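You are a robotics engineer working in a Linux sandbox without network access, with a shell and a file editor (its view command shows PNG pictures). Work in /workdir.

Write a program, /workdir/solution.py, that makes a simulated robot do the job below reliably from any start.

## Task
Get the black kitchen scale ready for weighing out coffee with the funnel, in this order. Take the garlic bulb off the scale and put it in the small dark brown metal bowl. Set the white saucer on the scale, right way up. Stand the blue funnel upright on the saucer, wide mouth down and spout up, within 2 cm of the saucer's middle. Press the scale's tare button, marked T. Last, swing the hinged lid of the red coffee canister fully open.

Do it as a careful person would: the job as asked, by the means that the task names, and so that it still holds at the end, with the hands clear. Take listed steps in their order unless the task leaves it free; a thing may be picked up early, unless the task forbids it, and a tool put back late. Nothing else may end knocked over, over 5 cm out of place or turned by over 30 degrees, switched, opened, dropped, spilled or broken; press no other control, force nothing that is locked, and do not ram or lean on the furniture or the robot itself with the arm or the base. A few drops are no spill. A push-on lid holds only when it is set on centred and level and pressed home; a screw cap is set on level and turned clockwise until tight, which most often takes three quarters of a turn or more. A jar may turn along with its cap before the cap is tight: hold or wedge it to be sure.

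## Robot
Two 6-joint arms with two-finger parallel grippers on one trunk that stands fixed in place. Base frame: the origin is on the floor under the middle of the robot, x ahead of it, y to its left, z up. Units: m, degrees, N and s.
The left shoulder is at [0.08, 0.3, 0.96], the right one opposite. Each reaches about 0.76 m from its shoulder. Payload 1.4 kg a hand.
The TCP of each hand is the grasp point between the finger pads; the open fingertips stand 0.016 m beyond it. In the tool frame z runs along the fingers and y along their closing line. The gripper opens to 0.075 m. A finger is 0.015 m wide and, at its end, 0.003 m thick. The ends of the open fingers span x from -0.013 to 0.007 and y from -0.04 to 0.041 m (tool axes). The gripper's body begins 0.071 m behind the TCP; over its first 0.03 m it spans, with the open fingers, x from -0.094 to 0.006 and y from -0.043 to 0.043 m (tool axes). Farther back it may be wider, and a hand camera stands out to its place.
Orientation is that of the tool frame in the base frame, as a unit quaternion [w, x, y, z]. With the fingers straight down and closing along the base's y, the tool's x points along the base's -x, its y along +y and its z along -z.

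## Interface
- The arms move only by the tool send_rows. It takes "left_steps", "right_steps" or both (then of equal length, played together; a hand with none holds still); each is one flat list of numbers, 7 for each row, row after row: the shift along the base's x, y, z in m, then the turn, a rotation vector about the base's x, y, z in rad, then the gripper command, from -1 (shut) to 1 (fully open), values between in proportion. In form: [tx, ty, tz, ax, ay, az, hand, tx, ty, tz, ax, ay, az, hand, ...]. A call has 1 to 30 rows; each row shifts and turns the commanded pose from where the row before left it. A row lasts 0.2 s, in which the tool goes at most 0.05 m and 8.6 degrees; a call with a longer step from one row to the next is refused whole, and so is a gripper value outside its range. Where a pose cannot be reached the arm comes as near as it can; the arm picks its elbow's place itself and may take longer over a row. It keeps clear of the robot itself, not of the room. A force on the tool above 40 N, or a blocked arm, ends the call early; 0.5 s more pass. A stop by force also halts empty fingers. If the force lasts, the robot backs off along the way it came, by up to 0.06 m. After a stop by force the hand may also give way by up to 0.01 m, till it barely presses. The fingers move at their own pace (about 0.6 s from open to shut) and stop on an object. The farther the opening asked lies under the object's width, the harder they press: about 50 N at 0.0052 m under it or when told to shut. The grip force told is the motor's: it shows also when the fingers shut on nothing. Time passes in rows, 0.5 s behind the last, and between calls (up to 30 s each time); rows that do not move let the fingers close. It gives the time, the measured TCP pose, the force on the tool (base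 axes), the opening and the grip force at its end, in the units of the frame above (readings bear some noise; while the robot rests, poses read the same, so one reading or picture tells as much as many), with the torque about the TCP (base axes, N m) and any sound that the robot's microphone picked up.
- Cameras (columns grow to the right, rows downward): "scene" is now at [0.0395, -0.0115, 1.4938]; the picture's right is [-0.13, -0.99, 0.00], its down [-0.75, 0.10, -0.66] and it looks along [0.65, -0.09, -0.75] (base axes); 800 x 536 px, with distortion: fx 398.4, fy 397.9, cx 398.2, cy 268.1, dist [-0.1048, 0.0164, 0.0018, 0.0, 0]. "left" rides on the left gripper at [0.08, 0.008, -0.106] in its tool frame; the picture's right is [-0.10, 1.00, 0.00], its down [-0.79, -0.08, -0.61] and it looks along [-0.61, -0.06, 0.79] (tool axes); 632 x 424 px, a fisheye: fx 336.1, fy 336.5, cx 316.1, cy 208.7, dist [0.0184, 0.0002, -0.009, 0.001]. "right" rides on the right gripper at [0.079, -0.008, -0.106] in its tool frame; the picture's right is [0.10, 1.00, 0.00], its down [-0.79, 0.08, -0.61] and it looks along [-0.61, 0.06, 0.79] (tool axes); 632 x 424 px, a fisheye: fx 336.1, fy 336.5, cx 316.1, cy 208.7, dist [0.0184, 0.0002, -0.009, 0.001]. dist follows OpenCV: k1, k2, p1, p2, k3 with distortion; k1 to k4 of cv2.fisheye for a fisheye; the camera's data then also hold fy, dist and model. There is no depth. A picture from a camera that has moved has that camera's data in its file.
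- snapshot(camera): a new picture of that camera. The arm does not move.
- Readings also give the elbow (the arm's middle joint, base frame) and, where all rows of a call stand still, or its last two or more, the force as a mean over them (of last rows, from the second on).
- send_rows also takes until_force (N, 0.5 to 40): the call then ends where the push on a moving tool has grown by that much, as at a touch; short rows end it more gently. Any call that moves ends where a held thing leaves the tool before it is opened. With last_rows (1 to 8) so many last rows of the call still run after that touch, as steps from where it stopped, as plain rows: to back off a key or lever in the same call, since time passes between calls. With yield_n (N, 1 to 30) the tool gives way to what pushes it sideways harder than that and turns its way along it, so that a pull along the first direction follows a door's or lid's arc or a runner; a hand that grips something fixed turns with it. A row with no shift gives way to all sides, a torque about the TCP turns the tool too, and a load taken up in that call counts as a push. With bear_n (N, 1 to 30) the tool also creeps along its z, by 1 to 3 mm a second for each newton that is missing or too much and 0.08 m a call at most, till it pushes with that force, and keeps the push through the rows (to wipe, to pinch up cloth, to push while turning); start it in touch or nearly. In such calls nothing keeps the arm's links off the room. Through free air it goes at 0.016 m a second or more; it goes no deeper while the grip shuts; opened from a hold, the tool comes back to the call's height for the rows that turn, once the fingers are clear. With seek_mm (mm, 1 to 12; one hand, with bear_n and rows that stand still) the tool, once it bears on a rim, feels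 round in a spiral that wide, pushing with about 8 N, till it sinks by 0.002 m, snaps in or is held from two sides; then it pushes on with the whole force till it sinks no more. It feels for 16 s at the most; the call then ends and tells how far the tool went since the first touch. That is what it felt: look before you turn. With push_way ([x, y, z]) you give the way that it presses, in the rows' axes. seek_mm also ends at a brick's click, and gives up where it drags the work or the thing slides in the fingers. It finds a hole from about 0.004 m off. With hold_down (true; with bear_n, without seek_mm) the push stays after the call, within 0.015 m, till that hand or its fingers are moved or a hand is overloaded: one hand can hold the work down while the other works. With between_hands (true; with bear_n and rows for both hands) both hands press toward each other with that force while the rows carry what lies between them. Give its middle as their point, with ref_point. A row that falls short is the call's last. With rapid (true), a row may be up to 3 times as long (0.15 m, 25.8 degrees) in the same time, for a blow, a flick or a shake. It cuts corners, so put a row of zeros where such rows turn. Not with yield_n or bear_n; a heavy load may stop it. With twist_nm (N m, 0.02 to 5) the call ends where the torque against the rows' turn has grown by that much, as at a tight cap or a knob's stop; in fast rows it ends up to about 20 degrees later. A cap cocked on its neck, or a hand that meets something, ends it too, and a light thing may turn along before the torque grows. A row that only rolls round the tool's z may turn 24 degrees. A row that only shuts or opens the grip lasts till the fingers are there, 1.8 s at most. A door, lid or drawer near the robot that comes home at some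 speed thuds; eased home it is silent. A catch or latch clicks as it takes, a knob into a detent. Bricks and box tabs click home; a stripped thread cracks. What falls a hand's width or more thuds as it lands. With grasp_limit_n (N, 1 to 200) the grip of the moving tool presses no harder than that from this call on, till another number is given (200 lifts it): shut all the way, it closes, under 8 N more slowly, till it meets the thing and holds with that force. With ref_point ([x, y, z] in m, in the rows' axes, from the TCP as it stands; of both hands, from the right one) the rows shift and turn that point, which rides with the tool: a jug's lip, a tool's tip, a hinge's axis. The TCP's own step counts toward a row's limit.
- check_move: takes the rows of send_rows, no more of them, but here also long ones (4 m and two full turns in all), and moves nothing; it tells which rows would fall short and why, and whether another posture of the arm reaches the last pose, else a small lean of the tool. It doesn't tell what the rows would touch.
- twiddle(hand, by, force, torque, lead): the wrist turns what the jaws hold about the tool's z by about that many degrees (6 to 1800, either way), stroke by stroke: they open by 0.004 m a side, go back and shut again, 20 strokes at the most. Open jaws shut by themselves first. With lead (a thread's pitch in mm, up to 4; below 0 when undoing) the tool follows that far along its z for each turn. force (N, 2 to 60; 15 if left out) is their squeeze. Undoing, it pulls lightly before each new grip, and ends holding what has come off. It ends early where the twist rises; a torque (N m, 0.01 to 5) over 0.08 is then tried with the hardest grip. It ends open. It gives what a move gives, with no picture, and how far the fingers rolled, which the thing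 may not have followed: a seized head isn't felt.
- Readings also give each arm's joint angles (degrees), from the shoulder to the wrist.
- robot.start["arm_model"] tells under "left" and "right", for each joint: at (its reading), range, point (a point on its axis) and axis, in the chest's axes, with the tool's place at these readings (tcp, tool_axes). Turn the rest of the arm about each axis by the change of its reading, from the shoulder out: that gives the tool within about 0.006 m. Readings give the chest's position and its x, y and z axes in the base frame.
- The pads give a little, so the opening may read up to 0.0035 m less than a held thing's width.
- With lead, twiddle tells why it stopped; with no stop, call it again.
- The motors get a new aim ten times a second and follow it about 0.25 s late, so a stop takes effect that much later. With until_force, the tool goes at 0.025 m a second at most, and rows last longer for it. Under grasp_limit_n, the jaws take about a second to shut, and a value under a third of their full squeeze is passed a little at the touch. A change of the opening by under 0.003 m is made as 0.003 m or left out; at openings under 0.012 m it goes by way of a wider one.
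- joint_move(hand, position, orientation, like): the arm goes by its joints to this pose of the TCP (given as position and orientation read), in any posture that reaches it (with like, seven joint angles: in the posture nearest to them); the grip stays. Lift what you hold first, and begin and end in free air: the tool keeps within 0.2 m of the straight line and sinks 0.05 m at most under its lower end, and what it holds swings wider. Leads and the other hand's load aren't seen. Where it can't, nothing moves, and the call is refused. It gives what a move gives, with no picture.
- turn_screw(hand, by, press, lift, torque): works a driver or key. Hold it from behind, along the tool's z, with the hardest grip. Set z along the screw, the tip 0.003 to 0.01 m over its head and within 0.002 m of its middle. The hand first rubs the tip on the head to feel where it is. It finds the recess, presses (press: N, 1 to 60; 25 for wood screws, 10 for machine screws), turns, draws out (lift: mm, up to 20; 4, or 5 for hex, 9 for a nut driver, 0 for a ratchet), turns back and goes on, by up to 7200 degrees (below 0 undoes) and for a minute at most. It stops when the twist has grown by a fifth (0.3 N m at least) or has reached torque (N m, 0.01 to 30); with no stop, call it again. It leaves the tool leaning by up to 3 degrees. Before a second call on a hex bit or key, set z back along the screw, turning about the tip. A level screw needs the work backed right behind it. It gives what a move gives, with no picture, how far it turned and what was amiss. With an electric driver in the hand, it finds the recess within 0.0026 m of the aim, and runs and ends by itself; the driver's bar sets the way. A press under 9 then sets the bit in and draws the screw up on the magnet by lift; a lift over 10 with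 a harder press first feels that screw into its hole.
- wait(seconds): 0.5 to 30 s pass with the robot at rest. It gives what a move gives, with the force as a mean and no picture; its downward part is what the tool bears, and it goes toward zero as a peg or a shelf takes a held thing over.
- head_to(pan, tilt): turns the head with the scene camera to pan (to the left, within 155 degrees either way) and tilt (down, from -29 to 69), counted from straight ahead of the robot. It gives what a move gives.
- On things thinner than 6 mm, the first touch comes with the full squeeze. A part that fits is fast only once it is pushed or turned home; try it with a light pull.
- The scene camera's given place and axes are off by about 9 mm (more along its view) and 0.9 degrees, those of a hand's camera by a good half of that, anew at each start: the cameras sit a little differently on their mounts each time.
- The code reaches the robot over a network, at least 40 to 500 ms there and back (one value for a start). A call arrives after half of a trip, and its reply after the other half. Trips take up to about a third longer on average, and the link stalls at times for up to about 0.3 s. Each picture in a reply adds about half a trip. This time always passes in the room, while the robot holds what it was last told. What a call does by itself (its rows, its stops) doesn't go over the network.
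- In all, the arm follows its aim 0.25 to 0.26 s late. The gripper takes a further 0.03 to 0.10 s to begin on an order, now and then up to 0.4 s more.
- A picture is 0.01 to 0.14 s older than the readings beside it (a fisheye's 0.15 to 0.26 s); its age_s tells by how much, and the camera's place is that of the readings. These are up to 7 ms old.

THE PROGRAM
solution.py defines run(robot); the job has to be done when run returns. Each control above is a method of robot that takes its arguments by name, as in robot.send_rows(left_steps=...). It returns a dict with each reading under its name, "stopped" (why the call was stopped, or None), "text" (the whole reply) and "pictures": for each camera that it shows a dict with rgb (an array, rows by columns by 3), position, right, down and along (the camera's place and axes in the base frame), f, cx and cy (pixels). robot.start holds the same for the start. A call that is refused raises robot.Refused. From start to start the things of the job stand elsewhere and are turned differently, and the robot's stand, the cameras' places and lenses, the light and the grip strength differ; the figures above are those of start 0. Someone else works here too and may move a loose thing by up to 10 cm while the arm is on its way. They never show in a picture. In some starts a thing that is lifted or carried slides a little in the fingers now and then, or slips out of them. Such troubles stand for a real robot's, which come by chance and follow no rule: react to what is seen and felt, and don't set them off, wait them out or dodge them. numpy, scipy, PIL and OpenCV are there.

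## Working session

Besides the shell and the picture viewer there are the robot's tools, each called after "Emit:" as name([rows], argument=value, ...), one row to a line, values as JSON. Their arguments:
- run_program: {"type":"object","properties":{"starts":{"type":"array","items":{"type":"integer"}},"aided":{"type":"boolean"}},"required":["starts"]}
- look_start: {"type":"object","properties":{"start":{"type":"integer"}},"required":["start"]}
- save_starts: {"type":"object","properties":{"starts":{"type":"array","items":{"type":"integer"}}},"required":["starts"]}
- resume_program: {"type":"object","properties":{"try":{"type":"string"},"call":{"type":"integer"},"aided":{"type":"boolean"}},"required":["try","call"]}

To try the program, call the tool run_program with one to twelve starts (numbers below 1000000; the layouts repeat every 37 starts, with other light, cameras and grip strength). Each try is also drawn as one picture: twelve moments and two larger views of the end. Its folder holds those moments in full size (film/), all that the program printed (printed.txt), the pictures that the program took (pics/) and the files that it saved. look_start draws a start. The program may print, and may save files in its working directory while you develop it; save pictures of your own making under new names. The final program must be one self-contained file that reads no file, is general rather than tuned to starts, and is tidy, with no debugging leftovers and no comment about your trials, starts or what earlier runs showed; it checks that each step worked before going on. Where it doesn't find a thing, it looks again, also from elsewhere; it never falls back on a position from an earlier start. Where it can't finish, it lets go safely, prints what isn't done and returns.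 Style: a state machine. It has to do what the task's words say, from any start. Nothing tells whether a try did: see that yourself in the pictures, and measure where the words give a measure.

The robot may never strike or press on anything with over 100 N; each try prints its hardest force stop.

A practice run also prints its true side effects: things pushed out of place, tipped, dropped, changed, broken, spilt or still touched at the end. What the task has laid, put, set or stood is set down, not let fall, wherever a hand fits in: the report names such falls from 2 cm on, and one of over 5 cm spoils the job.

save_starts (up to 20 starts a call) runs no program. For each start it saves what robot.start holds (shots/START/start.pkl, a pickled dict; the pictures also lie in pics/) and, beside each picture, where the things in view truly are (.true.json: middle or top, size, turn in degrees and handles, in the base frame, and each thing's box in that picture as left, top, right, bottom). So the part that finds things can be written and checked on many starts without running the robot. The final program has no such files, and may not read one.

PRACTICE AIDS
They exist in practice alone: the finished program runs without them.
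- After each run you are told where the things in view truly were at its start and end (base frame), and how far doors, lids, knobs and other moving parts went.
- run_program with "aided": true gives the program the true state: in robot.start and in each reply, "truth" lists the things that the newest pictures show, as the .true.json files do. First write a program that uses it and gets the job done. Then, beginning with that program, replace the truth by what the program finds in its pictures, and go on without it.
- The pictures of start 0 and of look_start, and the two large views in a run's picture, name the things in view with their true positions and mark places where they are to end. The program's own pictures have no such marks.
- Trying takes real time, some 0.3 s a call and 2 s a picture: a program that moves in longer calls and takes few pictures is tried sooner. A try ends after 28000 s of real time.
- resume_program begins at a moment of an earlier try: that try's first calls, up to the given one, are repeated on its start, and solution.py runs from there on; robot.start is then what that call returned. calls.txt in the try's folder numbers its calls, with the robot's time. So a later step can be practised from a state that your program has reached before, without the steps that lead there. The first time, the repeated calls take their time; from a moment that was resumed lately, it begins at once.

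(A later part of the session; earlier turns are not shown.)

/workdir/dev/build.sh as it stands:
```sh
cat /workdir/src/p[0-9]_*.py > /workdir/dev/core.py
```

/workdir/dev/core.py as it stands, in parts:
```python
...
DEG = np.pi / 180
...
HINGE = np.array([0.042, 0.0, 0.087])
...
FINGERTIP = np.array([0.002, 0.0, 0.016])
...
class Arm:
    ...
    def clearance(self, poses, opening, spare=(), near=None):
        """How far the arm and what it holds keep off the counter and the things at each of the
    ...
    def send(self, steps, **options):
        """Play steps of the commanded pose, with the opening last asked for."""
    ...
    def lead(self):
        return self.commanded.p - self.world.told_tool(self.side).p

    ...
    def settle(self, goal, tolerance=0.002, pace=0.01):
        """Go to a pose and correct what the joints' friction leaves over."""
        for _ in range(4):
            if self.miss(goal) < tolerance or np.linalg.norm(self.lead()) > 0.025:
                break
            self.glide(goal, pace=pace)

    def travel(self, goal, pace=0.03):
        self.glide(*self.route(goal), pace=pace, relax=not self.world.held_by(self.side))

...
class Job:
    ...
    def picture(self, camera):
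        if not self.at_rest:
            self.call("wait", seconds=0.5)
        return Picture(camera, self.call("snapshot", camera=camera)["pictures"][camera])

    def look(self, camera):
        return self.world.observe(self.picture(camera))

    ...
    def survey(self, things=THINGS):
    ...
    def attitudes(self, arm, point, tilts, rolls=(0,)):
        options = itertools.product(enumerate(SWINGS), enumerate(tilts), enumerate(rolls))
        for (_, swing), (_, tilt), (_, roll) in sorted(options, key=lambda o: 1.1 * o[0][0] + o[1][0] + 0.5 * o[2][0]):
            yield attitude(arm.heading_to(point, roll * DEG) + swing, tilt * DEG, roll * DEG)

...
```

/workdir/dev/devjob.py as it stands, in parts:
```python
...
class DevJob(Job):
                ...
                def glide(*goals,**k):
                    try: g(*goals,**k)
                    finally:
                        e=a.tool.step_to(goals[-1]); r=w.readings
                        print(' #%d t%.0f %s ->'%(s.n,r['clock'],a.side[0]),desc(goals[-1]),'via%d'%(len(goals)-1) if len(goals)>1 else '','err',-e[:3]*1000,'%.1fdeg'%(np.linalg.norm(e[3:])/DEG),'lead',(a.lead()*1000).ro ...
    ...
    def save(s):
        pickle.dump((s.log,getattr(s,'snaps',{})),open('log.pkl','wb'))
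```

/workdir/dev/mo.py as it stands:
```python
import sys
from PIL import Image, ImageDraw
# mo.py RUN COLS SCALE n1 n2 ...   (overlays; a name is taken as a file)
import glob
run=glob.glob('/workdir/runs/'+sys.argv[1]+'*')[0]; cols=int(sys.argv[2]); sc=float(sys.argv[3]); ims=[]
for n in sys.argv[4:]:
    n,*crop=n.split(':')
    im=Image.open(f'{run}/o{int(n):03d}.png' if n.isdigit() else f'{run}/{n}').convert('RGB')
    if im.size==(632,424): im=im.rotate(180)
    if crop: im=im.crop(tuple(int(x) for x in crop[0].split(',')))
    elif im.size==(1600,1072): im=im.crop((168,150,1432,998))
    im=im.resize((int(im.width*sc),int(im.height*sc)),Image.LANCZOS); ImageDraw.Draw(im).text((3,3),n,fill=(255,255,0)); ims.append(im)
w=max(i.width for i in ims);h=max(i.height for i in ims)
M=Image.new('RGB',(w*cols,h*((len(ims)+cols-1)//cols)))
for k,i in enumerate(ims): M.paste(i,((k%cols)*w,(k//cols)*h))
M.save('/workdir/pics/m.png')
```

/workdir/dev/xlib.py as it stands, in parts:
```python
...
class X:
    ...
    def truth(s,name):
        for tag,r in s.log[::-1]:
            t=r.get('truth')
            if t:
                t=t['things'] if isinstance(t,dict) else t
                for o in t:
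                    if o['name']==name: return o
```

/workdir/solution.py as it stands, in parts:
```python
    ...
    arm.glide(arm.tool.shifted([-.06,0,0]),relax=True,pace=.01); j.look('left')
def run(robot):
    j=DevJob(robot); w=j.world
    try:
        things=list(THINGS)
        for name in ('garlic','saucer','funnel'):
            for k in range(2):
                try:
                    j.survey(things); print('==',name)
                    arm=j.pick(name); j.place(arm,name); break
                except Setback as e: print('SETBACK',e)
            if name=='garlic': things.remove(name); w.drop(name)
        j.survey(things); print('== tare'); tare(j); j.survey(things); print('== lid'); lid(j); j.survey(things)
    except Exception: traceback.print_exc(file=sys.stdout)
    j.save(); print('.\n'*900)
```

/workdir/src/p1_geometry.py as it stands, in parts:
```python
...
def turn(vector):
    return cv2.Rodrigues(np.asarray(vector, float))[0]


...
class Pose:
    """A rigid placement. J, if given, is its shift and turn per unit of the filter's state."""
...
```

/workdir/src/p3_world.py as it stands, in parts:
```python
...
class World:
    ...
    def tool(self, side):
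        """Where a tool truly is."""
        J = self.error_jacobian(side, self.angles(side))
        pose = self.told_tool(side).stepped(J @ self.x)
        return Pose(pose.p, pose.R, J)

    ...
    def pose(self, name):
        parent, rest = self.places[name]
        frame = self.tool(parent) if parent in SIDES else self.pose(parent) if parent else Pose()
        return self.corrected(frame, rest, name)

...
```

Emit:
run_program(starts=[1], aided=true)

```text
start 1: the program ran to its end; ended at 218 s after 124 calls; force stops 0; side effects: funnel tipped; funnel on the floor; funnel was dropped, not set down; picture: runs/010_start1/film.png
truly, at the start (base frame, m): garlic middle [0.638, -0.026, 0.936], turned 109.0 degrees; copper bowl middle [0.505, -0.315, 0.93], turned -76.0 degrees; saucer middle [0.48, 0.245, 0.911], turned -112.0 degrees; kitchen scale pan top [0.598, 0.0, 0.918], turned -90.0 degrees; funnel middle [0.674, -0.181, 0.962], turned -90.0 degrees; kitchen scale tare button middle [0.494, -0.055, 0.919], slid to -0.0 (shut 0.0, open 0.002); coffee canister lid middle [0.658, 0.2, 0.989], turned to -0.0 degrees (shut 0.0, open 105.0); silicone pot grip middle [0.35, -0.542, 1.051], turned -90.0 degrees; front right gas knob middle [0.56, 0.55, 0.919], turned to 0.0 degrees (shut 0.0, open 180.0); coffee canister middle [0.66, 0.2, 0.942], turned -90.0 degrees; silicone pot grip middle [0.35, -0.626, 1.051], turned -90.0 degrees; matches box middle [0.68, -0.34, 0.915], turned -90.0 degrees; utensil unit top drawer middle [0.644, -0.215, 0.719], slid to 0.0 (shut 0.0, open 0.43); back right gas knob middle [0.56, 0.613, 0.919], turned to 0.0 degrees (shut 0.0, open 180.0); kitchen scale middle [0.58, 0.0, 0.909], turned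 -90.0 degrees; oven function knob middle [0.391, -0.577, 1.18], turned to 0.0 degrees (shut 0.0, open 120.0)
truly, at the end (base frame, m): garlic middle [0.499, -0.308, 0.924], turned 96.0 degrees; copper bowl middle [0.503, -0.314, 0.93], turned -78.0 degrees; saucer middle [0.598, -0.004, 0.929], turned -133.0 degrees; kitchen scale pan top [0.598, 0.0, 0.918], turned -90.0 degrees; funnel middle [0.444, -0.288, 0.025], turned 35.0 degrees; kitchen scale tare button middle [0.494, -0.055, 0.919], slid to -0.0 (shut 0.0, open 0.002); coffee canister lid middle [0.658, 0.2, 0.989], turned to -0.0 degrees (shut 0.0, open 105.0); silicone pot grip middle [0.35, -0.542, 1.051], turned -90.0 degrees; oven function knob middle [0.391, -0.577, 1.18], turned to 0.0 degrees (shut 0.0, open 120.0); silicone pot grip middle [0.35, -0.626, 1.051], turned -90.0 degrees; front right gas knob middle [0.56, 0.55, 0.919], turned to 0.0 degrees (shut 0.0, open 180.0); strainer middle [0.6, -0.423, 1.291], turned -90.0 degrees
truly, parts that move: kitchen scale tare button slides from 0 (shut) to 2 (open) mm: -0 at the start, -0 to -0 on the way, -0 at the end; coffee canister lid turns from 0 (shut) to 105 (open) degrees: -0 at the start, -0 to -0 on the way, -0 at the end; front right gas knob turns from 0 (shut) to 180 (open) degrees: 0 at the start, 0 to 0 on the way, 0 at the end; utensil unit top drawer slides from 0 (shut) to 430 (open) mm: 0 at the start, 0 to 0 on the way, 0 at the end; back right gas knob turns from 0 (shut) to 180 (open) degrees: 0 at the start, 0 to 0 on the way, 0 at the end; oven function knob turns from 0 (shut) to 120 (open) degrees: 0 at the start, 0 to 0 on the way, 0 at the end; utensil unit second drawer slides from 0 (shut) to 430 (open) mm: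 0 at the start, 0 to 0 on the way, 0 at the end; back middle gas knob turns from 0 (shut) to 180 (open) degrees: 0 at the start, 0 to 0 on the way, 0 at the end
the funnel is not where it was
 #115 t204 r -> (230 -300 1050) h0 t22 r0 via1 err [-5.1  0.1 -1. ] 0.7deg lead [ 5. -0.  8.] F [-1. -2.  0.] w49.7
 #118 look scene  can+ lid+0 funX(-273 -5 1045)L32/113 sca+ sau+(1 0 -1) bow+(-2 -1 0) 
 #121 look scene  can+ lid+0 sca+ sau+(1 0 -1) bow+(-2 -1 1) 
 #124 look scene  can+ lid+0 sca+ sau+(1 0 -1) bow+(-2 -1 1) 
Traceback (most recent call last):
  File "solution.py", line 37, in run
    j.survey(things); print('== tare'); tare(j); j.survey(things); print('== lid'); lid(j); j.survey(things)
    ~~~~~~~~^^^^^^^^
  File "/workdir/dev/core.py", line 948, in survey
    raise Setback("not found: " + ", ".join(missing))
core.Setback: not found: funnel
.
.
.
.
.
.
.
.
.
.
.
.
.
.
.
.
.
.
.
.
.
.
.
.
.
.
.
.
.
.
.
.
.
.
.
.
.
.
.
.
.
.
.
.
.
.
.
.
.
.
.
.
.
.
.
.
.
.
.
.
.
.
.
.
.
.
.
.
.
.
.
.
.
.
.
.
.
.
.
.
.
.
.
.
.
.
.
.
.
.
.
.
.
.
.
.
.
.
.
.
.
.
.
.
.
.
.
.
.
.
.
.
.
.
.
.
.
.
.
.
.
.
.
.
.
.
.
.
.
.
.
.
.
.
.
.
.
.
.
.
.
.
.
.
.
.
.
.
.
.
.
.
.
.
.
.
.
.
.
.
.
.
.
.
.
.
.
.
.
.
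.
.
.
.
.
.
.
.
.
.
.
.
.
.
.
.
.
.
.
.
.
.
.
.
.
.
.
.
.
.
.
.
.
.
.
.
.
.
.
.
.
.
.
.
.
.
.
.
.
.
.
.
.
.
.
.
.
.
.
.
.
.
.
.
.
.
.
.
.
.
.
.
.
.
.
.
.
.
.
.
.
.
.
.
.
.
.
.
.
.
.
.
.
.
.
.
.
.
.
.
.
.
.
.
.
.
.
.
.
.
.
.
.
.
.
.
.
.
.
.
.
.
.
.
.
.
.
.
.
.
.
.
.
.
.
.
.
.
.
.
.
.
.
.
.
.
.
.
.
.
.
.
.
.
.
.
.
.
.
.
.
.
.
.
.
.
.
.
.
.
.
.
.
.
.
.
.
.
.
.
.
.
.
.
.
.
.
.
.
.
.
.
.
.
.
.
.
.
.
.
.
.
.
.
.
.
.
.
.
.
.
.
.
.
.
.
.
.
.
.
.
.
.
.
.
.
.
.
.
.
.
.
.
.
.
.
.
.
.
.
.
.
.
.
.
.
.
.
.
.
.
.
.
.
.
.
.
.
.
.
.
.
.
.
.
.
.
.
.
.
.
.
.
.
.
.
.
.
.
.
.
.
.
.
.
.
.
.
.
.
.
.
.
.
.
.
.
.
.
.
.
.
.
.
.
.
.
.
.
.
.
.
.
.
.
.
.
.
.
.
.
.
.
.
.
.
.
.
.
.
.
.
.
.
.
.
.
.
.
.
.
.
.
.
.
.
.
.
.
.
.
.
.
.
.
.
.
.
.
.
.
.
.
.
.
.
.
.
.
.
.
.
.
.
.
.
.
.
.
.
.
.
.
.
.
.
.
.
.
.
.
.
.
.
.
.
.
.
.
.
.
.
.
.
.
.
.
.
.
.
.
.
.
.
.
.
.
.
.
.
.
.
.
.
.
.
.
.
.
.
.
.
.
.
.
.
.
.
.
.
.
.
.
.
.
.
.
.
.
.
.
.
.
.
.
.
.
.
.
.
.
.
.
.
.
.
.
.
.
.
.
.
.
.
.
.
.
.
.
.
.
.
.
.
.
.
.
.
.
.
.
.
.
.
.
.
.
.
.
.
.
.
.
.
.
.
.
.
.
.
.
.
.
.
.
.
.
.
.
.
.
.
.
.
.
.
.
.
.
.
.
.
.
.
.
.
.
.
.
.
.
.
.
.
.
.
.
.
.
.
.
.
.
.
.
.
.
.
.
.
.
.
.
.
.
.
.
.
.
.
.
.
.
.
.
.
.
.
.
.
.
.
.
.
.
.
.
.
.
.
.
.
.
.
.
.
.
.
.
.
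.
.
.
.
.
.
.
.
.
.
.
.
.
.
.
.
.
.
.
.
.
.
.
.
.
.
.
.
.
.
.
.
.
.
.
.
.
.
.
.
.
.
.
.
.
.
.
.
.
.
.
.
.
.
.
.
.
.
.
.
.
.
.
.
.
.
.
.
.
.
.
.
.
.
.
.
.
.
.
.
.
.
.
.
.
.
.
.
.
.
.
.
.
.
.
.
.
.
.
.
.
.
.
.
.
.
.
.
.
.
.
.
.
.
.
.
.
.
.
.
.
.
.
.
.
.
.
.
.
.
```

```bash
cd /workdir; grep -v '^\.$' runs/010_start1/printed.txt | sed -e 's/can[+?X]\(([^)]*)\)\? //; s/lid[+?X]0 //; s/sca[+?X]\(([^)]*)\)\? //' | cut -c1-150 | head -84 | tail -80
```

```text
 #6 look right  fun+(0 -1 -0) sau+(4 -10 -0) bow+(-1 -9 -0) gar? FF
 #7 t20 r -> (590 -61 985) h24 t47 r0 via1 err [-0.8 -3.3  2.6] 0.6deg lead [ 1.  3. -3.] F [-6. -3. -2.] w75.1
 #9 look right  fun+(-1 9 -0) sau+(1 -0 0) bow? gar+(1 -1 1) FF
 #10 t25 r -> (618 -47 955) h24 t47 r0  err [1.1 1.6 2.2] 1.0deg lead [-0.  2. -5.] F [-8. -4. -3.] w75.1
 #11 t26 r -> (618 -47 955) h24 t47 r0  err [ 0.4  0.3 -3. ] 0.2deg lead [-0.  2. -2.] F [-6. -3. -2.] w75.1
 #12 t27 r -> (618 -47 955) h24 t47 r0  err [-0.1  0.9 -2.7] 0.2deg lead [-0.  1.  1.] F [-3. -1. -1.] w75.1
 #13 t29 r -> (618 -47 955) h24 t47 r0  err [ 0.2  0.  -2.6] 0.3deg lead [-0.  1.  3.] F [4. 2. 1.] w75.1
 #15 look right  fun+(-1 9 -0) sau? bow? gar? FF
 #16 look scene  fun? sau+(2 1 -0) bow? gar? 
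 #17 t35 r -> (636 -38 938) h24 t47 r0  err [-0.4  0.2 10.9] 0.9deg lead [-0.  0. -8.] F [-7. -4.  0.] w75.1
 #18 t36 r -> (636 -38 938) h24 t47 r0  err [-0.6  0.3 -0.4] 0.1deg lead [ 1.  0. -7.] F [-3. -1. -0.] w75.1
 #20 look right  fun+(-1 9 -0) sau? bow? gar? FF
 #21 look scene  fun? sau+(2 1 -0) bowX(-2 -0 0) gar? 
 #22 grip {'left_grip_width': 0.0751, 'left_gripper_force': 0.0, 'right_grip_width': 0.0464, 'right_gripper_force': 16.1}
 #24 look right  funX(-1 9 -0) sau? bow? gar? 
 #25 t49 r -> (638 -35 966) h24 t48 r0  err [-5.  -2.4 -7.2] 0.8deg lead [2. 0. 4.] F [1. 1. 1.] w46.4
 #27 look right  fun+(-1 9 -0) sau? bow? gar? 
 #28 t56 r -> (500 -322 1007) h-3 t22 r0 via1 err [ 1.9  1.2 -7.9] 0.5deg lead [ 1. -1. 14.] F [10.  0.  4.] w46.4
 #30 look right  fun+(-1 9 -0) sau? bow+(-3 -0 0) gar? 
 #31 look scene  fun+(-2 9 -0) sau+(3 1 -0) bow+(-3 -0 0) gar+(-8 -2 9)L25/25 
 #32 t62 r -> (499 -320 973) h-3 t22 r0  err [-1.7 -0.7 -0.6] 1.0deg lead [ 3. -0. 15.] F [6. 0. 1.] w46.4
 #34 look right  fun+(-2 9 -0) sau? bow+(-3 -0 0) gar? 
 #35 t67 r -> (499 -320 941) h-3 t22 r0  err [-1.  -1.   1.2] 0.3deg lead [ 4.  1. 13.] F [ 6. -1.  1.] w46.4
 #37 look right  fun+(-2 9 -0) sau? bow+(-3 -0 0) gar? 
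 #38 grip {'left_grip_width': 0.0751, 'left_gripper_force': 0.1, 'right_grip_width': 0.0583, 'right_gripper_force': 0.0}
 #39 t73 r -> (499 -321 1011) h-3 t22 r-0  err [-3.   0.  -5.3] 0.7deg lead [ 3. -0.  5.] F [-4.  0. -2.] w58.5
 #41 look right  fun+(-2 9 -0) sau? bow+(-1 -1 0) gar? 
 #42 t79 r -> (230 -300 1050) h0 t22 r0 via1 err [-0.  -0.2 -6.2] 0.7deg lead [0. 0. 6.] F [ 2. -1.  2.] w75.1
 #45 look scene  fun+(-2 9 -0) sau+(3 1 -0) bow+(-2 -1 0) 
== saucer
 #46 look left  fun+(-2 9 -0) sau+(3 2 -0) bow+(-2 -1 0) FF
 #47 t89 l -> (366 269 951) h-14 t58 r90 via1 err [ 1.2 -0.5  2.2] 0.3deg lead [-1.  0. -2.] F [-0. -2.  4.] w29.5
 #49 look left  fun+(-2 9 -0) sau+(3 1 -0) bow? 
 #50 t94 l -> (406 258 935) h-14 t58 r90  err [-4.   0.9 -7. ] 1.1deg lead [ 3. -0.  5.] F [-3.  1.  0.] w29.5
 #51 t95 l -> (406 258 935) h-14 t58 r90  err [ 1.3 -0.1  0.7] 0.3deg lead [ 2. -0.  4.] F [-1.  1. -1.] w29.5
 #53 look left  fun+(-2 9 -0) sau+(3 2 -0) bow? 
 #54 t99 l -> (429 253 927) h-14 t58 r90  err [-1.7 -0.3 -0.1] 0.2deg lead [3. 0. 4.] F [-2.  2.  1.] w29.5
 #56 look left  fun+(-2 9 -0) sau+(3 2 -0) bow? 
 #57 grip {'left_grip_width': 0.0025, 'left_gripper_force': 35.5, 'right_grip_width': 0.0751, 'right_gripper_force': 0.0}
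 #59 look left  fun+(-2 9 -0) sau+(1 4 9)L6/5 bow? 
 #60 t108 l -> (427 252 955) h-14 t58 r90  err [ -4.7   1.6 -13.2] 2.3deg lead [ 8. -2. 19.] F [-0. -1. -4.] w2.7
 #62 look left  fun+(-2 9 -0) sau+(1 3 12)L7/7 bow? 
 #63 t115 l -> (547 27 957) h-34 t60 r84 via1 err [0.9 3.3 3.4] 0.6deg lead [ 8. -5. 15.] F [-3.  3. -0.] w2.7
 #65 look left  fun+(-2 9 -0) sau+(0 3 1) bow? 
 #66 t119 l -> (546 26 947) h-34 t60 r84  err [ 2.5 -1.6  4.8] 0.5deg lead [ 5. -3. 10.] F [-0.  0.  1.] w2.7
 #67 t120 l -> (546 26 947) h-34 t60 r84  err [ 0.7 -0.4  0.9] 0.1deg lead [ 4. -3.  9.] F [ 0. -0.  1.] w2.7
 #69 look left  fun+(-2 9 -0) sau+(-0 3 1) bow? 
 #70 t124 l -> (546 26 937) h-34 t60 r84  err [ 0.8 -0.2  1.6] 0.3deg lead [ 4. -3.  8.] F [ 0. -0.  1.] w2.7
 #72 look left  fun+(-2 9 -0) sau+(-0 2 1) bow? 
 #73 grip {'left_grip_width': 0.0148, 'left_gripper_force': 0.0, 'right_grip_width': 0.0751, 'right_gripper_force': 0.0}
 #74 t129 l -> (553 26 944) h-34 t60 r84  err [-1.5  0.   0.5] 0.4deg lead [ 1. -0. -0.] F [-3.  1.  0.] w29.7
 #75 t132 l -> (506 57 964) h-34 t60 r84  err [ 2.8 -2.5 -2.3] 0.4deg lead [-3.  2.  2.] F [ 3. -2. -0.] w29.7
 #77 look left  fun+(-2 9 -0) sau+(1 -0 -1) bow+(-2 -1 0) 
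 #78 t139 l -> (230 300 1050) h0 t22 r0 via1 err [ 2.1  0.2 -3. ] 0.2deg lead [-2. -0.  3.] F [ 1. -0.  1.] w74.5
 #81 look scene  fun+(-2 9 -0) sau+(1 -1 -1) bow+(-2 -1 0) 
== funnel
 #82 look right  fun+(-2 9 -0) sau+(1 -1 -1) bow+(-2 -1 0) FF
 #83 t149 r -> (615 -191 1037) h12 t55 r1 via1 err [-7.1 -4.3 -6.7] 0.9deg lead [7. 5. 7.] F [-6. -2. -1.] w50.0
 #85 look right  fun+(-2 9 -0) sau+(1 -1 -1) bow? 
 #86 t154 r -> (651 -184 1012) h11 t55 r1  err [5.5 1.5 2.7] 0.8deg lead [2. 3. 4.] F [-8. -2. -3.] w50.0
 #87 t155 r -> (651 -184 1012) h11 t55 r1  err [ 2.   1.2 -8.1] 0.5deg lead [-0.  2. 12.] F [4. 1. 0.] w50.0
 #88 t156 r -> (651 -184 1012) h11 t55 r1  err [-0.8  0.4 -8.7] 1.2deg lead [ 1.  2. 21.] F [ 4. -0. -0.] w50.0
 #89 t158 r -> (651 -184 1012) h11 t55 r1  err [-1.6 -0.1  2.9] 0.4deg lead [ 2.  2. 18.] F [6. 1. 0.] w50.0
 #91 look right  fun+(-1 9 -0) sau+(1 -1 -1) bow? 
 #92 t162 r -> (671 -180 997) h11 t55 r0  err [-2.7  0.3 13.7] 1.2deg lead [5. 1. 4.] F [-7. -2. -2.] w50.0
 #93 t163 r -> (671 -180 997) h11 t55 r0  err [-0.   0.3  1.4] 0.2deg lead [5. 1. 3.] F [ 0. -0.  0.] w50.0
 #95 look right  fun+(-1 9 -0) sau+(0 -0 -1) bow? 
 #96 t167 r -> (671 -180 997) h11 t55 r0  err [-0.4  0.2  0.9] 0.2deg lead [5. 1. 2.] F [-7. -1. -1.] w50.0
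 #97 grip {'left_grip_width': 0.0745, 'left_gripper_force': 0.1, 'right_grip_width': 0.0166, 'right_gripper_force': 13.5}
 #99 look right  fun+(0 10 -0) sau+(0 -0 -1) bow? 
 #100 t175 r -> (672 -178 1029) h12 t55 r0  err [-1.2 -0.6 -3. ] 0.4deg lead [5. 1. 5.] F [-7. -1. -3.] w16.6
 #102 look right  fun+(-0 9 0) sau+(0 -0 -1) bow? 
 #103 t182 r -> (598 -12 1053) h28 t55 r-0 via1 err [-1.1 -0.3 -0.6] 0.6deg lead [6. 1. 5.] F [-4. -3. -1.] w16.6
 #105 look right  fun+(0 11 1)L2/1 sau? bow? 
 #106 look scene  fun+(-3 9 0) sauX(0 -0 -1) bow? 
SETBACK the saucer is not where it was
 #107 t191 r -> (230 -300 1050) h0 t22 r0 via1 err [ 7.2  1.3 -0.3] 0.8deg lead [-1. -0.  5.] F [2. 3. 2.] w16.6
 #110 look scene  fun+(-35 12 36)L31/29 sau+(1 0 -1) bow+(-2 -1 0) 
== funnel
 #111 t198 r -> (173 -310 1080) h-0 t34 r-1 via1 err [-1.1 -0.2 -1.5] 0.4deg lead [ 0. -0.  7.] F [-0.  2. -2.] w49.7
```

```bash
cd /workdir; python3 dev/mo.py 010 3 0.8 106:560,350,1160,800 105:330,398,930,848 45:700,400,1300,850 30:330,300,930,750 37:330,300,930,750 41:330,300,930,750
```

```text
(no output)
```

View /workdir/pics/m.png

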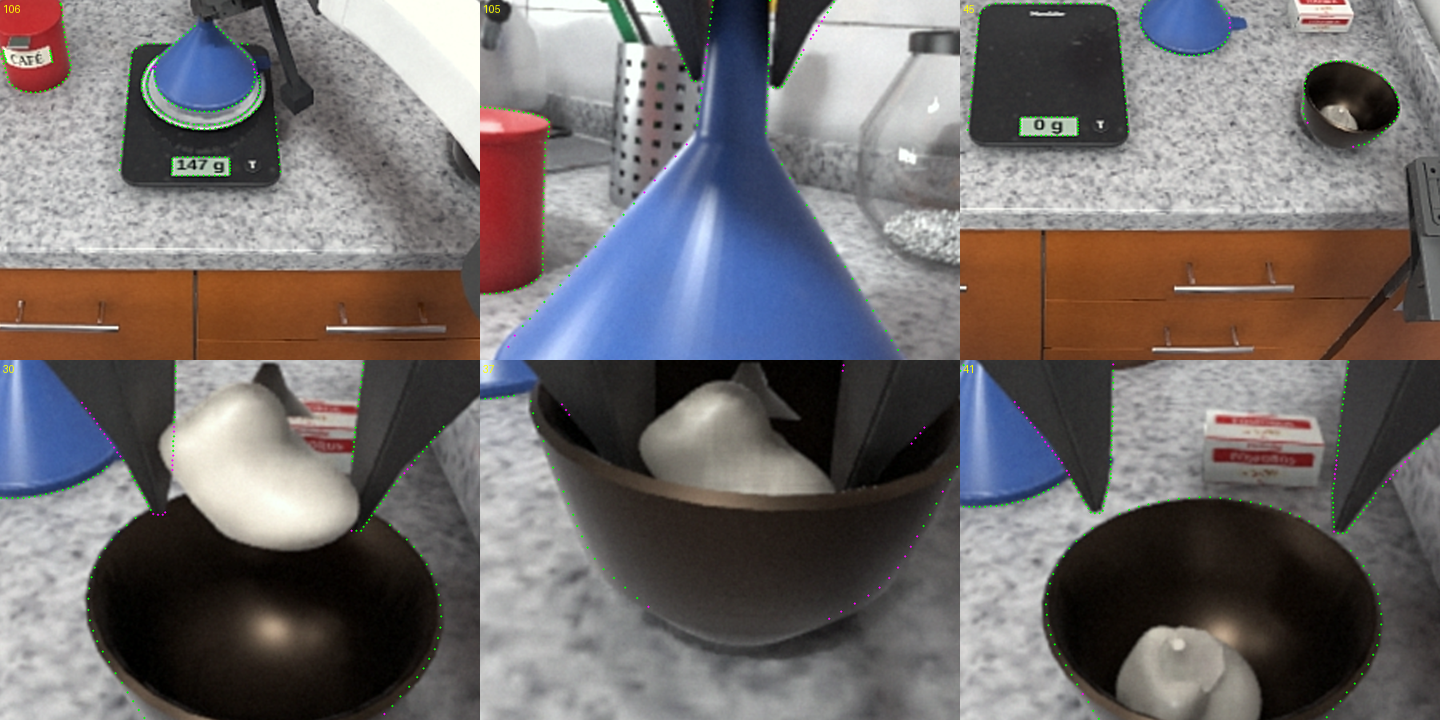

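```bash
cd /workdir; sed -i '/"saucer": lambda red/d' src/p1_geometry.py; sh dev/build.sh; python3 - <<'EOF'
p=open('solution.py').read()
p=p.replace("def run(robot):\n","def run(robot):\n    sys.stdout=open('debug.txt','w')\n").replace("j.save(); print('.\\n'*900)","j.save(); sys.stdout.flush()")
p=p.replace("except Setback as e: print('SETBACK',e)","except Setback as e:\n                    print('SETBACK',e)\n                    if w.places.get(name,[0])[0]: raise")
open('solution.py','w').write(p)
EOF
cat > dev/dbg.sh <<'EOF'
# dbg.sh RUN FROM-PATTERN [N]
f=$(ls -d /workdir/runs/$1* | head -1)/debug.txt
sed -n "/$2/,\$p" $f | head -${3:-60} | cut -c1-${4:-170}
EOF
```

```text
(no output)
```

Emit:
run_program(starts=[1], aided=true)

```text
start 1: the program ran to its end; ended at 325 s after 193 calls; force stops 0; side effects: none; picture: runs/011_start1/film.png
truly, at the start (base frame, m): garlic middle [0.638, -0.026, 0.936], turned 109.0 degrees; copper bowl middle [0.505, -0.315, 0.93], turned -76.0 degrees; saucer middle [0.48, 0.245, 0.911], turned -112.0 degrees; kitchen scale pan top [0.598, 0.0, 0.918], turned -90.0 degrees; funnel middle [0.674, -0.181, 0.962], turned -90.0 degrees; kitchen scale tare button middle [0.494, -0.055, 0.919], slid to -0.0 (shut 0.0, open 0.002); coffee canister lid middle [0.658, 0.2, 0.989], turned to -0.0 degrees (shut 0.0, open 105.0); silicone pot grip middle [0.35, -0.542, 1.051], turned -90.0 degrees; front right gas knob middle [0.56, 0.55, 0.919], turned to 0.0 degrees (shut 0.0, open 180.0); coffee canister middle [0.66, 0.2, 0.942], turned -90.0 degrees; silicone pot grip middle [0.35, -0.626, 1.051], turned -90.0 degrees; matches box middle [0.68, -0.34, 0.915], turned -90.0 degrees; utensil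 unit top drawer middle [0.644, -0.215, 0.719], slid to 0.0 (shut 0.0, open 0.43); back right gas knob middle [0.56, 0.613, 0.919], turned to 0.0 degrees (shut 0.0, open 180.0); kitchen scale middle [0.58, 0.0, 0.909], turned -90.0 degrees; oven function knob middle [0.391, -0.577, 1.18], turned to 0.0 degrees (shut 0.0, open 120.0)
truly, at the end (base frame, m): garlic middle [0.5, -0.306, 0.924], turned 96.0 degrees; copper bowl middle [0.504, -0.313, 0.93], turned -76.0 degrees; saucer middle [0.598, -0.003, 0.929], turned -132.0 degrees; kitchen scale pan top [0.598, 0.0, 0.918], turned -90.0 degrees; funnel middle [0.6, -0.012, 1.001], turned -74.0 degrees; kitchen scale tare button middle [0.494, -0.055, 0.919], slid to -0.0 (shut 0.0, open 0.002); coffee canister lid middle [0.613, 0.206, 0.989], turned to -0.0 degrees (shut 0.0, open 105.0); silicone pot grip middle [0.35, -0.542, 1.051], turned -90.0 degrees; silicone pot grip middle [0.35, -0.626, 1.051], turned -90.0 degrees; oven function knob middle [0.391, -0.577, 1.18], turned to 0.0 degrees (shut 0.0, open 120.0); coffee canister middle [0.615, 0.206, 0.942], turned -90.0 degrees; front right gas knob middle [0.56, 0.55, 0.919], turned to 0.0 degrees (shut 0.0, open 180.0); strainer middle [0.6, -0.423, 1.291], turned -90.0 degrees
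truly, parts that move: kitchen scale tare button slides from 0 (shut) to 2 (open) mm: -0 at the start, -0 to 2 on the way, -0 at the end; coffee canister lid turns from 0 (shut) to 105 (open) degrees: -0 at the start, -0 to -0 on the way, -0 at the end; front right gas knob turns from 0 (shut) to 180 (open) degrees: 0 at the start, 0 to 0 on the way, 0 at the end; utensil unit top drawer slides from 0 (shut) to 430 (open) mm: 0 at the start, 0 to 0 on the way, 0 at the end; back right gas knob turns from 0 (shut) to 180 (open) degrees: 0 at the start, 0 to 0 on the way, 0 at the end; oven function knob turns from 0 (shut) to 120 (open) degrees: 0 at the start, 0 to 0 on the way, 0 at the end; utensil unit second drawer slides from 0 (shut) to 430 (open) mm: 0 at the start, 0 to 0 on the way, 0 at the end; kettle whistle turns from 0 (shut) to 70 (open) degrees: -0 at the start, -0 to -0 on the way, -0 at the end
```

```bash
cd /workdir; sh dev/dbg.sh 011 '== tare' 70 260
```

```text
== tare
 #130 t223 r -> (494 -61 968) h29 t25 r0 via1 err [ 0.4 -0.7 -4. ] 0.8deg lead [-0.  1.  4.] F [-5. -4. -2.] w0.0
 #132 look right  can+(2 -0 -0) lid+0 fun+(-2 6 3)L2/2 sca+(0 0 -0) sau+(1 -0 -1) bow? 
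 #133 t228 r -> (494 -60 946) h29 t25 r0  err [0.4 0.5 3.8] 0.4deg lead [-1.  0.  0.] F [0. 0. 2.] w0.0
 #134 t229 r -> (494 -60 946) h29 t25 r0  err [ 0.4  0.2 -0.1] 0.3deg lead [-1. -0.  0.] F [1. 0. 3.] w0.0
 #136 look right  can+(2 -0 -0) lid?0 fun+(-2 6 3)L2/2 sca+(0 0 -0) sau+(1 -0 -1) bow? 
 #137 t233 r -> (494 -60 940) h29 t25 r0  err [-0.4 -0.   0.4] 0.4deg lead [-1. -0. -0.] F [-1. -0.  1.] w0.0
 #139 look right  can+(3 -0 -0) lid?0 fun+(-2 6 3)L3/2 sca+(0 0 -0) sau+(1 -0 -1) bow? 
press 140 [-0.3  0.1 -1.7] [-0.9 -0.2 -4.2] [4.4, 2.2, 5.9] llow a turn about the tool's z of: [120.0, -120.0]
chest position: [-0.0001, -0.0, 0.96]
chest axes: [[1.0, 0.0, 0.0001], [0.0, 1.0, 0.0], [-0.0001, 0.0, 1.0]]
head pan, tilt: [0.0, 50.1]
heard: click [0.002]
 #142 look right  can+(3 -0 -0) lid?0 fun+(-2 6 3)L3/2 sca+(0 0 -0) sau+(1 -0 -1) bow? 
press 143 [-0.7 -0.1 -2. ] [ -0.7  -0.1 -11.7] [4.2, 3.2, 8.6]  [0.002]
 #145 look right  can+(3 -0 -0) lid?0 fun+(-2 6 3)L3/2 sca+(0 0 -1) sau+(1 -0 -1) bow? 
press 146 [-0.7 -0.4 -2. ] [ -0.4  -0.  -19.3] [2.8, 2.0, 11.1]  [0.002]
 #148 look right  can+(2 -0 -0) lid?0 fun+(-2 6 3)L3/2 sca+(0 0 -1) sau+(1 -0 -1) bow? 
press 149 [-0.7 -0.8 -2.2] [ -0.3  -0.  -26.8] [1.5, 0.3, 12.8]  [0.002]
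 #151 look right  can+(2 -0 -0) lid?0 fun+(-2 5 3)L3/2 sca+(0 0 -1) sau+(1 -0 -1) bow? 
 #152 t256 r -> (494 -60 978) h29 t25 r0  err [-0.5 -0.4 -4.6] 0.3deg lead [0. 0. 5.] F [-5. -4. -3.] w0.0
 #154 look right  can+(2 -0 -0) lid+0 fun+(-2 5 3)L3/2 sca+(0 0 -1) sau+(1 -0 -1) bow? 
 #155 t262 r -> (230 -300 1050) h0 t22 r0 via1 err [ 2.7 -0.3 -6.3] 0.7deg lead [-2.  0.  6.] F [1. 1. 1.] w0.0
 #158 look scene  can+ lid+0 fun+(-2 6 3)L3/2 sca+ sau+(1 -0 -1) bow+(-3 -1 -0) 
== lid
 #159 t271 l -> (551 196 972) h-13 t82 r90 via1 err [ 0.2 -0.1 -0.4] 0.2deg lead [ 0. -0.  0.] F [-3. -1.  2.] w0.0
 #161 look left  can+(2 -0 -0) lid+0 fun+(-2 6 3)L3/2 sca? sau? bow? 
 #162 t276 l -> (586 196 975) h-13 t82 r90  err [-1.5 -1.   5. ] 0.9deg lead [ 2.  1. -4.] F [-4.  0.  0.] w0.0
 #163 t277 l -> (586 196 975) h-13 t82 r90  err [ 0.5 -0.2 -1.4] 0.3deg lead [ 1.  1. -3.] F [-4.  1. -1.] w0.0
 #165 look left  can+(2 -0 -0) lid+0 fun+(-2 6 3)L3/2 sca? sau? bow? 
 #166 t281 l -> (602 196 976) h-13 t82 r90  err [-0.6  0.6  1.2] 0.2deg lead [ 2.  0. -4.] F [-4.  1.  1.] w0.0
 #168 look left  can+(3 -0 -0) lid+0 fun? sca? sau? bow? 
 #169 t285 l -> (603 196 1007) h-13 t82 r90 via1 err [  0.3   0.3 -23.4] 3.1deg lead [ 1.  0. 20.] F [-0. -0. -4.] w0.0
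 #171 look left  can+(3 -0 -0) lid+0 fun? sca? sau? bow? 
  lid true [0.0]
 #172 t292 l -> (631 195 1041) h-13 t82 r90 via2 err [ 0.2 -0.2 23.2] 3.3deg lead [ 1.  0. -4.] F [-6.  1.  0.] w0.0
 #174 look left  canX(47 -6 -0) lidX45 fun+(-2 6 3)L3/2 sca? sau+(1 -0 -1) bow? 
  lid true [-0.0]
 #175 t297 l -> (668 195 1053) h-13 t82 r90 via2 err [ 0.3 -1.3 -0.6] 0.3deg lead [ 1.  1. -3.] F [-6.  1.  0.] w0.0
 #177 look left  canX(47 -6 -0) lidX75 fun? sca? sau+(1 -0 -1) bow? 
  lid true [-0.0]
 #178 t302 l -> (687 195 1057) h-13 t82 r90 via1 err [-0.7  0.2  1.5] 0.4deg lead [ 1.  1. -5.] F [-5.  0. -1.] w0.0
 #180 look left  canX(47 -6 -0) lidX92 fun? sca? sau+(1 -0 -1) bow? 
  lid true [-0.0]
 #181 t306 l -> (697 194 1057) h-13 t82 r90  err [ 0.1  0.2 -3. ] 0.5deg lead [ 1.  1. -2.] F [-4.  0.  1.] w0.0
 #183 look left  canX(47 -6 -0) lidX100 fun? sca? sau? bow? 
  lid true [-0.0]
 #184 t310 l -> (703 194 1056) h-13 t82 r90  err [-0.2 -0.6  2.7] 0.6deg lead [ 1.  2. -5.] F [-5.  0. -0.] w0.0
 #186 look left  canX(47 -6 -0) lidX105 fun? sca? sau? bow? 
  lid true [-0.0]
 #187 t315 l -> (643 194 1059) h-13 t82 r90  err [ 3.5 -0.8 -8.6] 0.9deg lead [-4.  1.  9.] F [ 4. -1. -1.] w0.0
 #189 look left  canX(47 -6 -0) lidX105 fun+(-1 6 2)L3/2 sca? sau+(1 -1 -1) bow? 
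 #190 t322 l -> (230 300 1050) h0 t22 r0 via1 err [ 3.2  0.  -1.9] 0.2deg lead [-3. -0.  2.] F [-0. -2. -2.] w0.0
 #193 look scene  canX(47 -6 -0) lidX105 fun+(-1 6 2)L3/2 sca+ sau+(1 -1 -1) bow+(-3 -1 -0) 
```

```bash
cd /workdir; python3 dev/mo.py 011 2 0.85 165:150,200,1050,848 168:150,200,1050,848 171:150,200,1050,848 174:150,200,1050,848; python3 - <<'EOF'
import pickle,sys
sys.path.insert(0,'/workdir/dev')
log,sn=pickle.load(open('/workdir/runs/011_start1/log.pkl','rb'))
print([k for k in log[140][2] if k not in log[141][2]], log[140][2].get('heard'))
for n in range(165,176):
    c,a,r=log[n]
    t=r.get('truth')
    if c=='snapshot': print(n,[(o['name'],o['centre'],o.get('tilt'),o.get('handles')) for o in (t['things'] if isinstance(t,dict) else t) if 'canister' in o['name']])
    else: print(n,c,r['left_ft_force'],r['left_torque'],r.get('heard'))
print(log[169][2]['text'])
EOF
```

```text
["right joints allow a turn about the tool's z of", 'heard'] click
165 [('coffee canister lid', [0.658, 0.2, 0.989], None, [[0.61, 0.2, 0.988]]), ('coffee canister', [0.66, 0.2, 0.942], 0, None)]
166 send_rows [-3.9, 1.1, 0.9] [-0.05, -0.04, 0.05] None
167 wait [-4.0, 0.6, 0.8] [-0.07, -0.04, 0.04] None
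168 [('coffee canister lid', [0.658, 0.2, 0.989], None, [[0.61, 0.2, 0.988]]), ('coffee canister', [0.66, 0.2, 0.942], 0, None)]
169 send_rows [-0.5, -0.3, -4.3] [-0.03, -0.1, 0.08] None
170 wait [0.2, -0.9, -3.7] [-0.01, -0.11, 0.03] None
171 [('coffee canister lid', [0.658, 0.2, 0.989], None, [[0.61, 0.2, 0.989]]), ('coffee canister', [0.66, 0.2, 0.943], 0, None)]
172 send_rows [-5.8, 0.6, 0.5] [-0.05, -0.08, 0.06] None
173 wait [-4.6, 0.5, 0.1] [-0.02, -0.09, 0.05] None
174 [('coffee canister lid', [0.613, 0.206, 0.989], None, [[0.565, 0.207, 0.988]]), ('coffee canister', [0.615, 0.206, 0.942], 0, None)]
175 send_rows [-5.7, 0.8, 0.1] [-0.05, -0.04, 0.06] None
clock: 285.4
left_position: [0.601, 0.2004, 0.9859]
left_orientation: [0.48, 0.609, 0.473, 0.417]
left_ft_force: [-0.5, -0.3, -4.3]
left_torque: [-0.03, -0.1, 0.08]
left_grip_width: 0.0
left_gripper_force: 45.0
left_joint angles: [16.6, 24.5, 0.0, 121.8, -45.2, 95.4, -92.1]
left_elbow: [0.1839, 0.263, 1.2]
right_position: [0.2359, -0.3009, 1.0418]
right_orientation: [0.174, 0.003, 0.985, -0.024]
right_ft_force: [2.2, 1.2, 1.5]
right_torque: [-0.01, -0.05, -0.08]
right_grip_width: 0.0
right_gripper_force: 45.2
right_joint angles: [2.6, -27.2, 0.0, 110.6, 76.8, 93.7, 2.2]
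right_elbow: [-0.041, -0.305, 1.195]
left joints allow a turn about the tool's z of: [20.0, -210.0]
chest position: [-0.0, -0.0, 0.96]
chest axes: [[1.0, 0.0, 0.0], [0.0, 1.0, 0.0], [0.0, 0.0, 1.0]]
head pan, tilt: [0.0, 50.1]
```

View /workdir/pics/m.png

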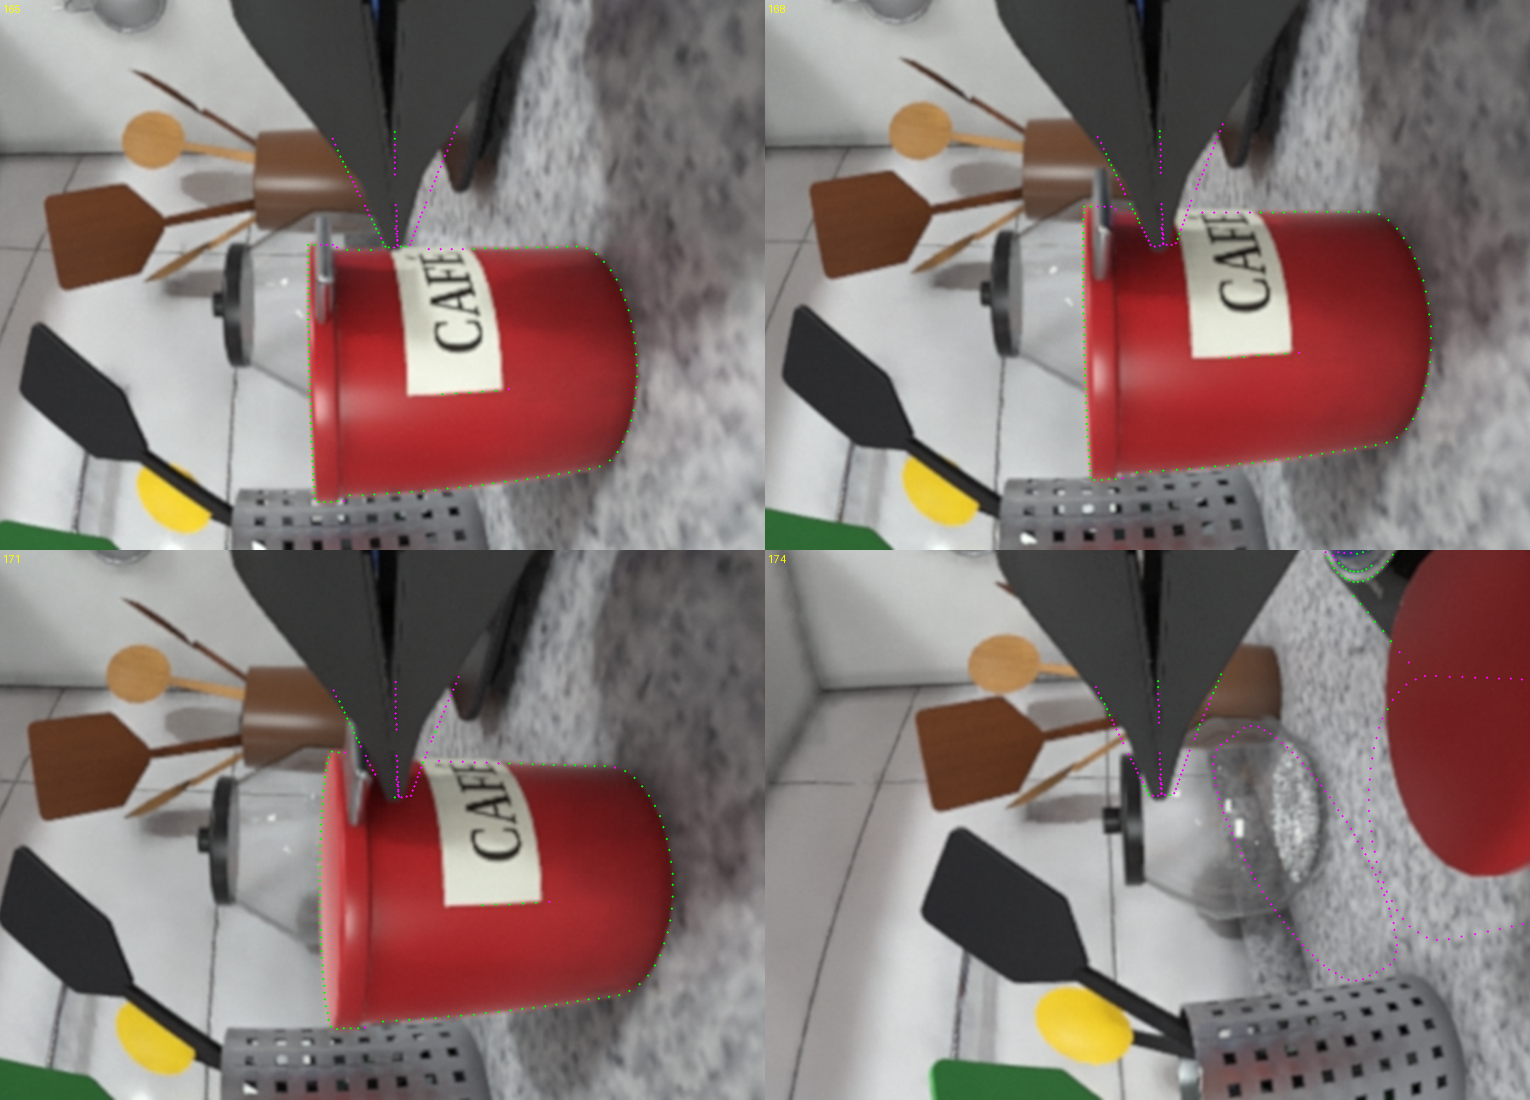

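```bash
cd /workdir; cp solution.py dev/exp_all1.py; cat > solution.py <<'EOF'
import sys; sys.path.insert(0,'/workdir/dev')
from devjob import *
def can(j):
    c=j.truth.get('coffee canister',{}); l=j.truth.get('coffee canister lid',{})
    return 'can',c.get('centre'),c.get('tilt'),'lid',l.get('now'),l.get('handles')
def lid(j):
    w=j.world; arm=j.arms['left']; j.look('left'); arm.opening=0
    def at(R,phi,rho,off=0.005): return Pose(w.pose('canister')(HINGE+turn([0,phi*DEG,0])@[-rho,0,-off])-R@FINGERTIP,R)
    for R in j.attitudes(arm,w.pose('canister')(HINGE),(88,82,77,72),(90,-90)):
        g=arm.clearance([at(R,-5,.088),at(R,60,.07),at(R,105,.068)],0,['lid'])
        if g is not None and g.min()>0.002: break
    arm.travel(at(R,-5,.14)); j.look('left'); arm.settle(at(R,-5,.105)); j.look('left'); arm.settle(at(R,-5,.089))
    p0=arm.tool.p
    for k in range(8):
        arm.send([np.r_[-0.0005,0,.003,0,0,0]]*2+[np.zeros(6)]*2); j.picture('left')
        print('LIFT',(arm.tool.p-p0)*1000,'lead',arm.lead()*1000,w.readings['left_ft_force'],*can(j))
        if arm.tool.p[2]-p0[2]>0.018: break
    arm.glide(at(R,-8,.095),relax=True,pace=.005); j.picture('left'); print(*can(j))
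def run(robot):
    sys.stdout=open('debug.txt','w')
    j=DevJob(robot); w=j.world
    try:
        j.survey(); print('== lid'); lid(j)
    except Exception: traceback.print_exc(file=sys.stdout)
    j.save(); sys.stdout.flush()
EOF
```

```text
(no output)
```

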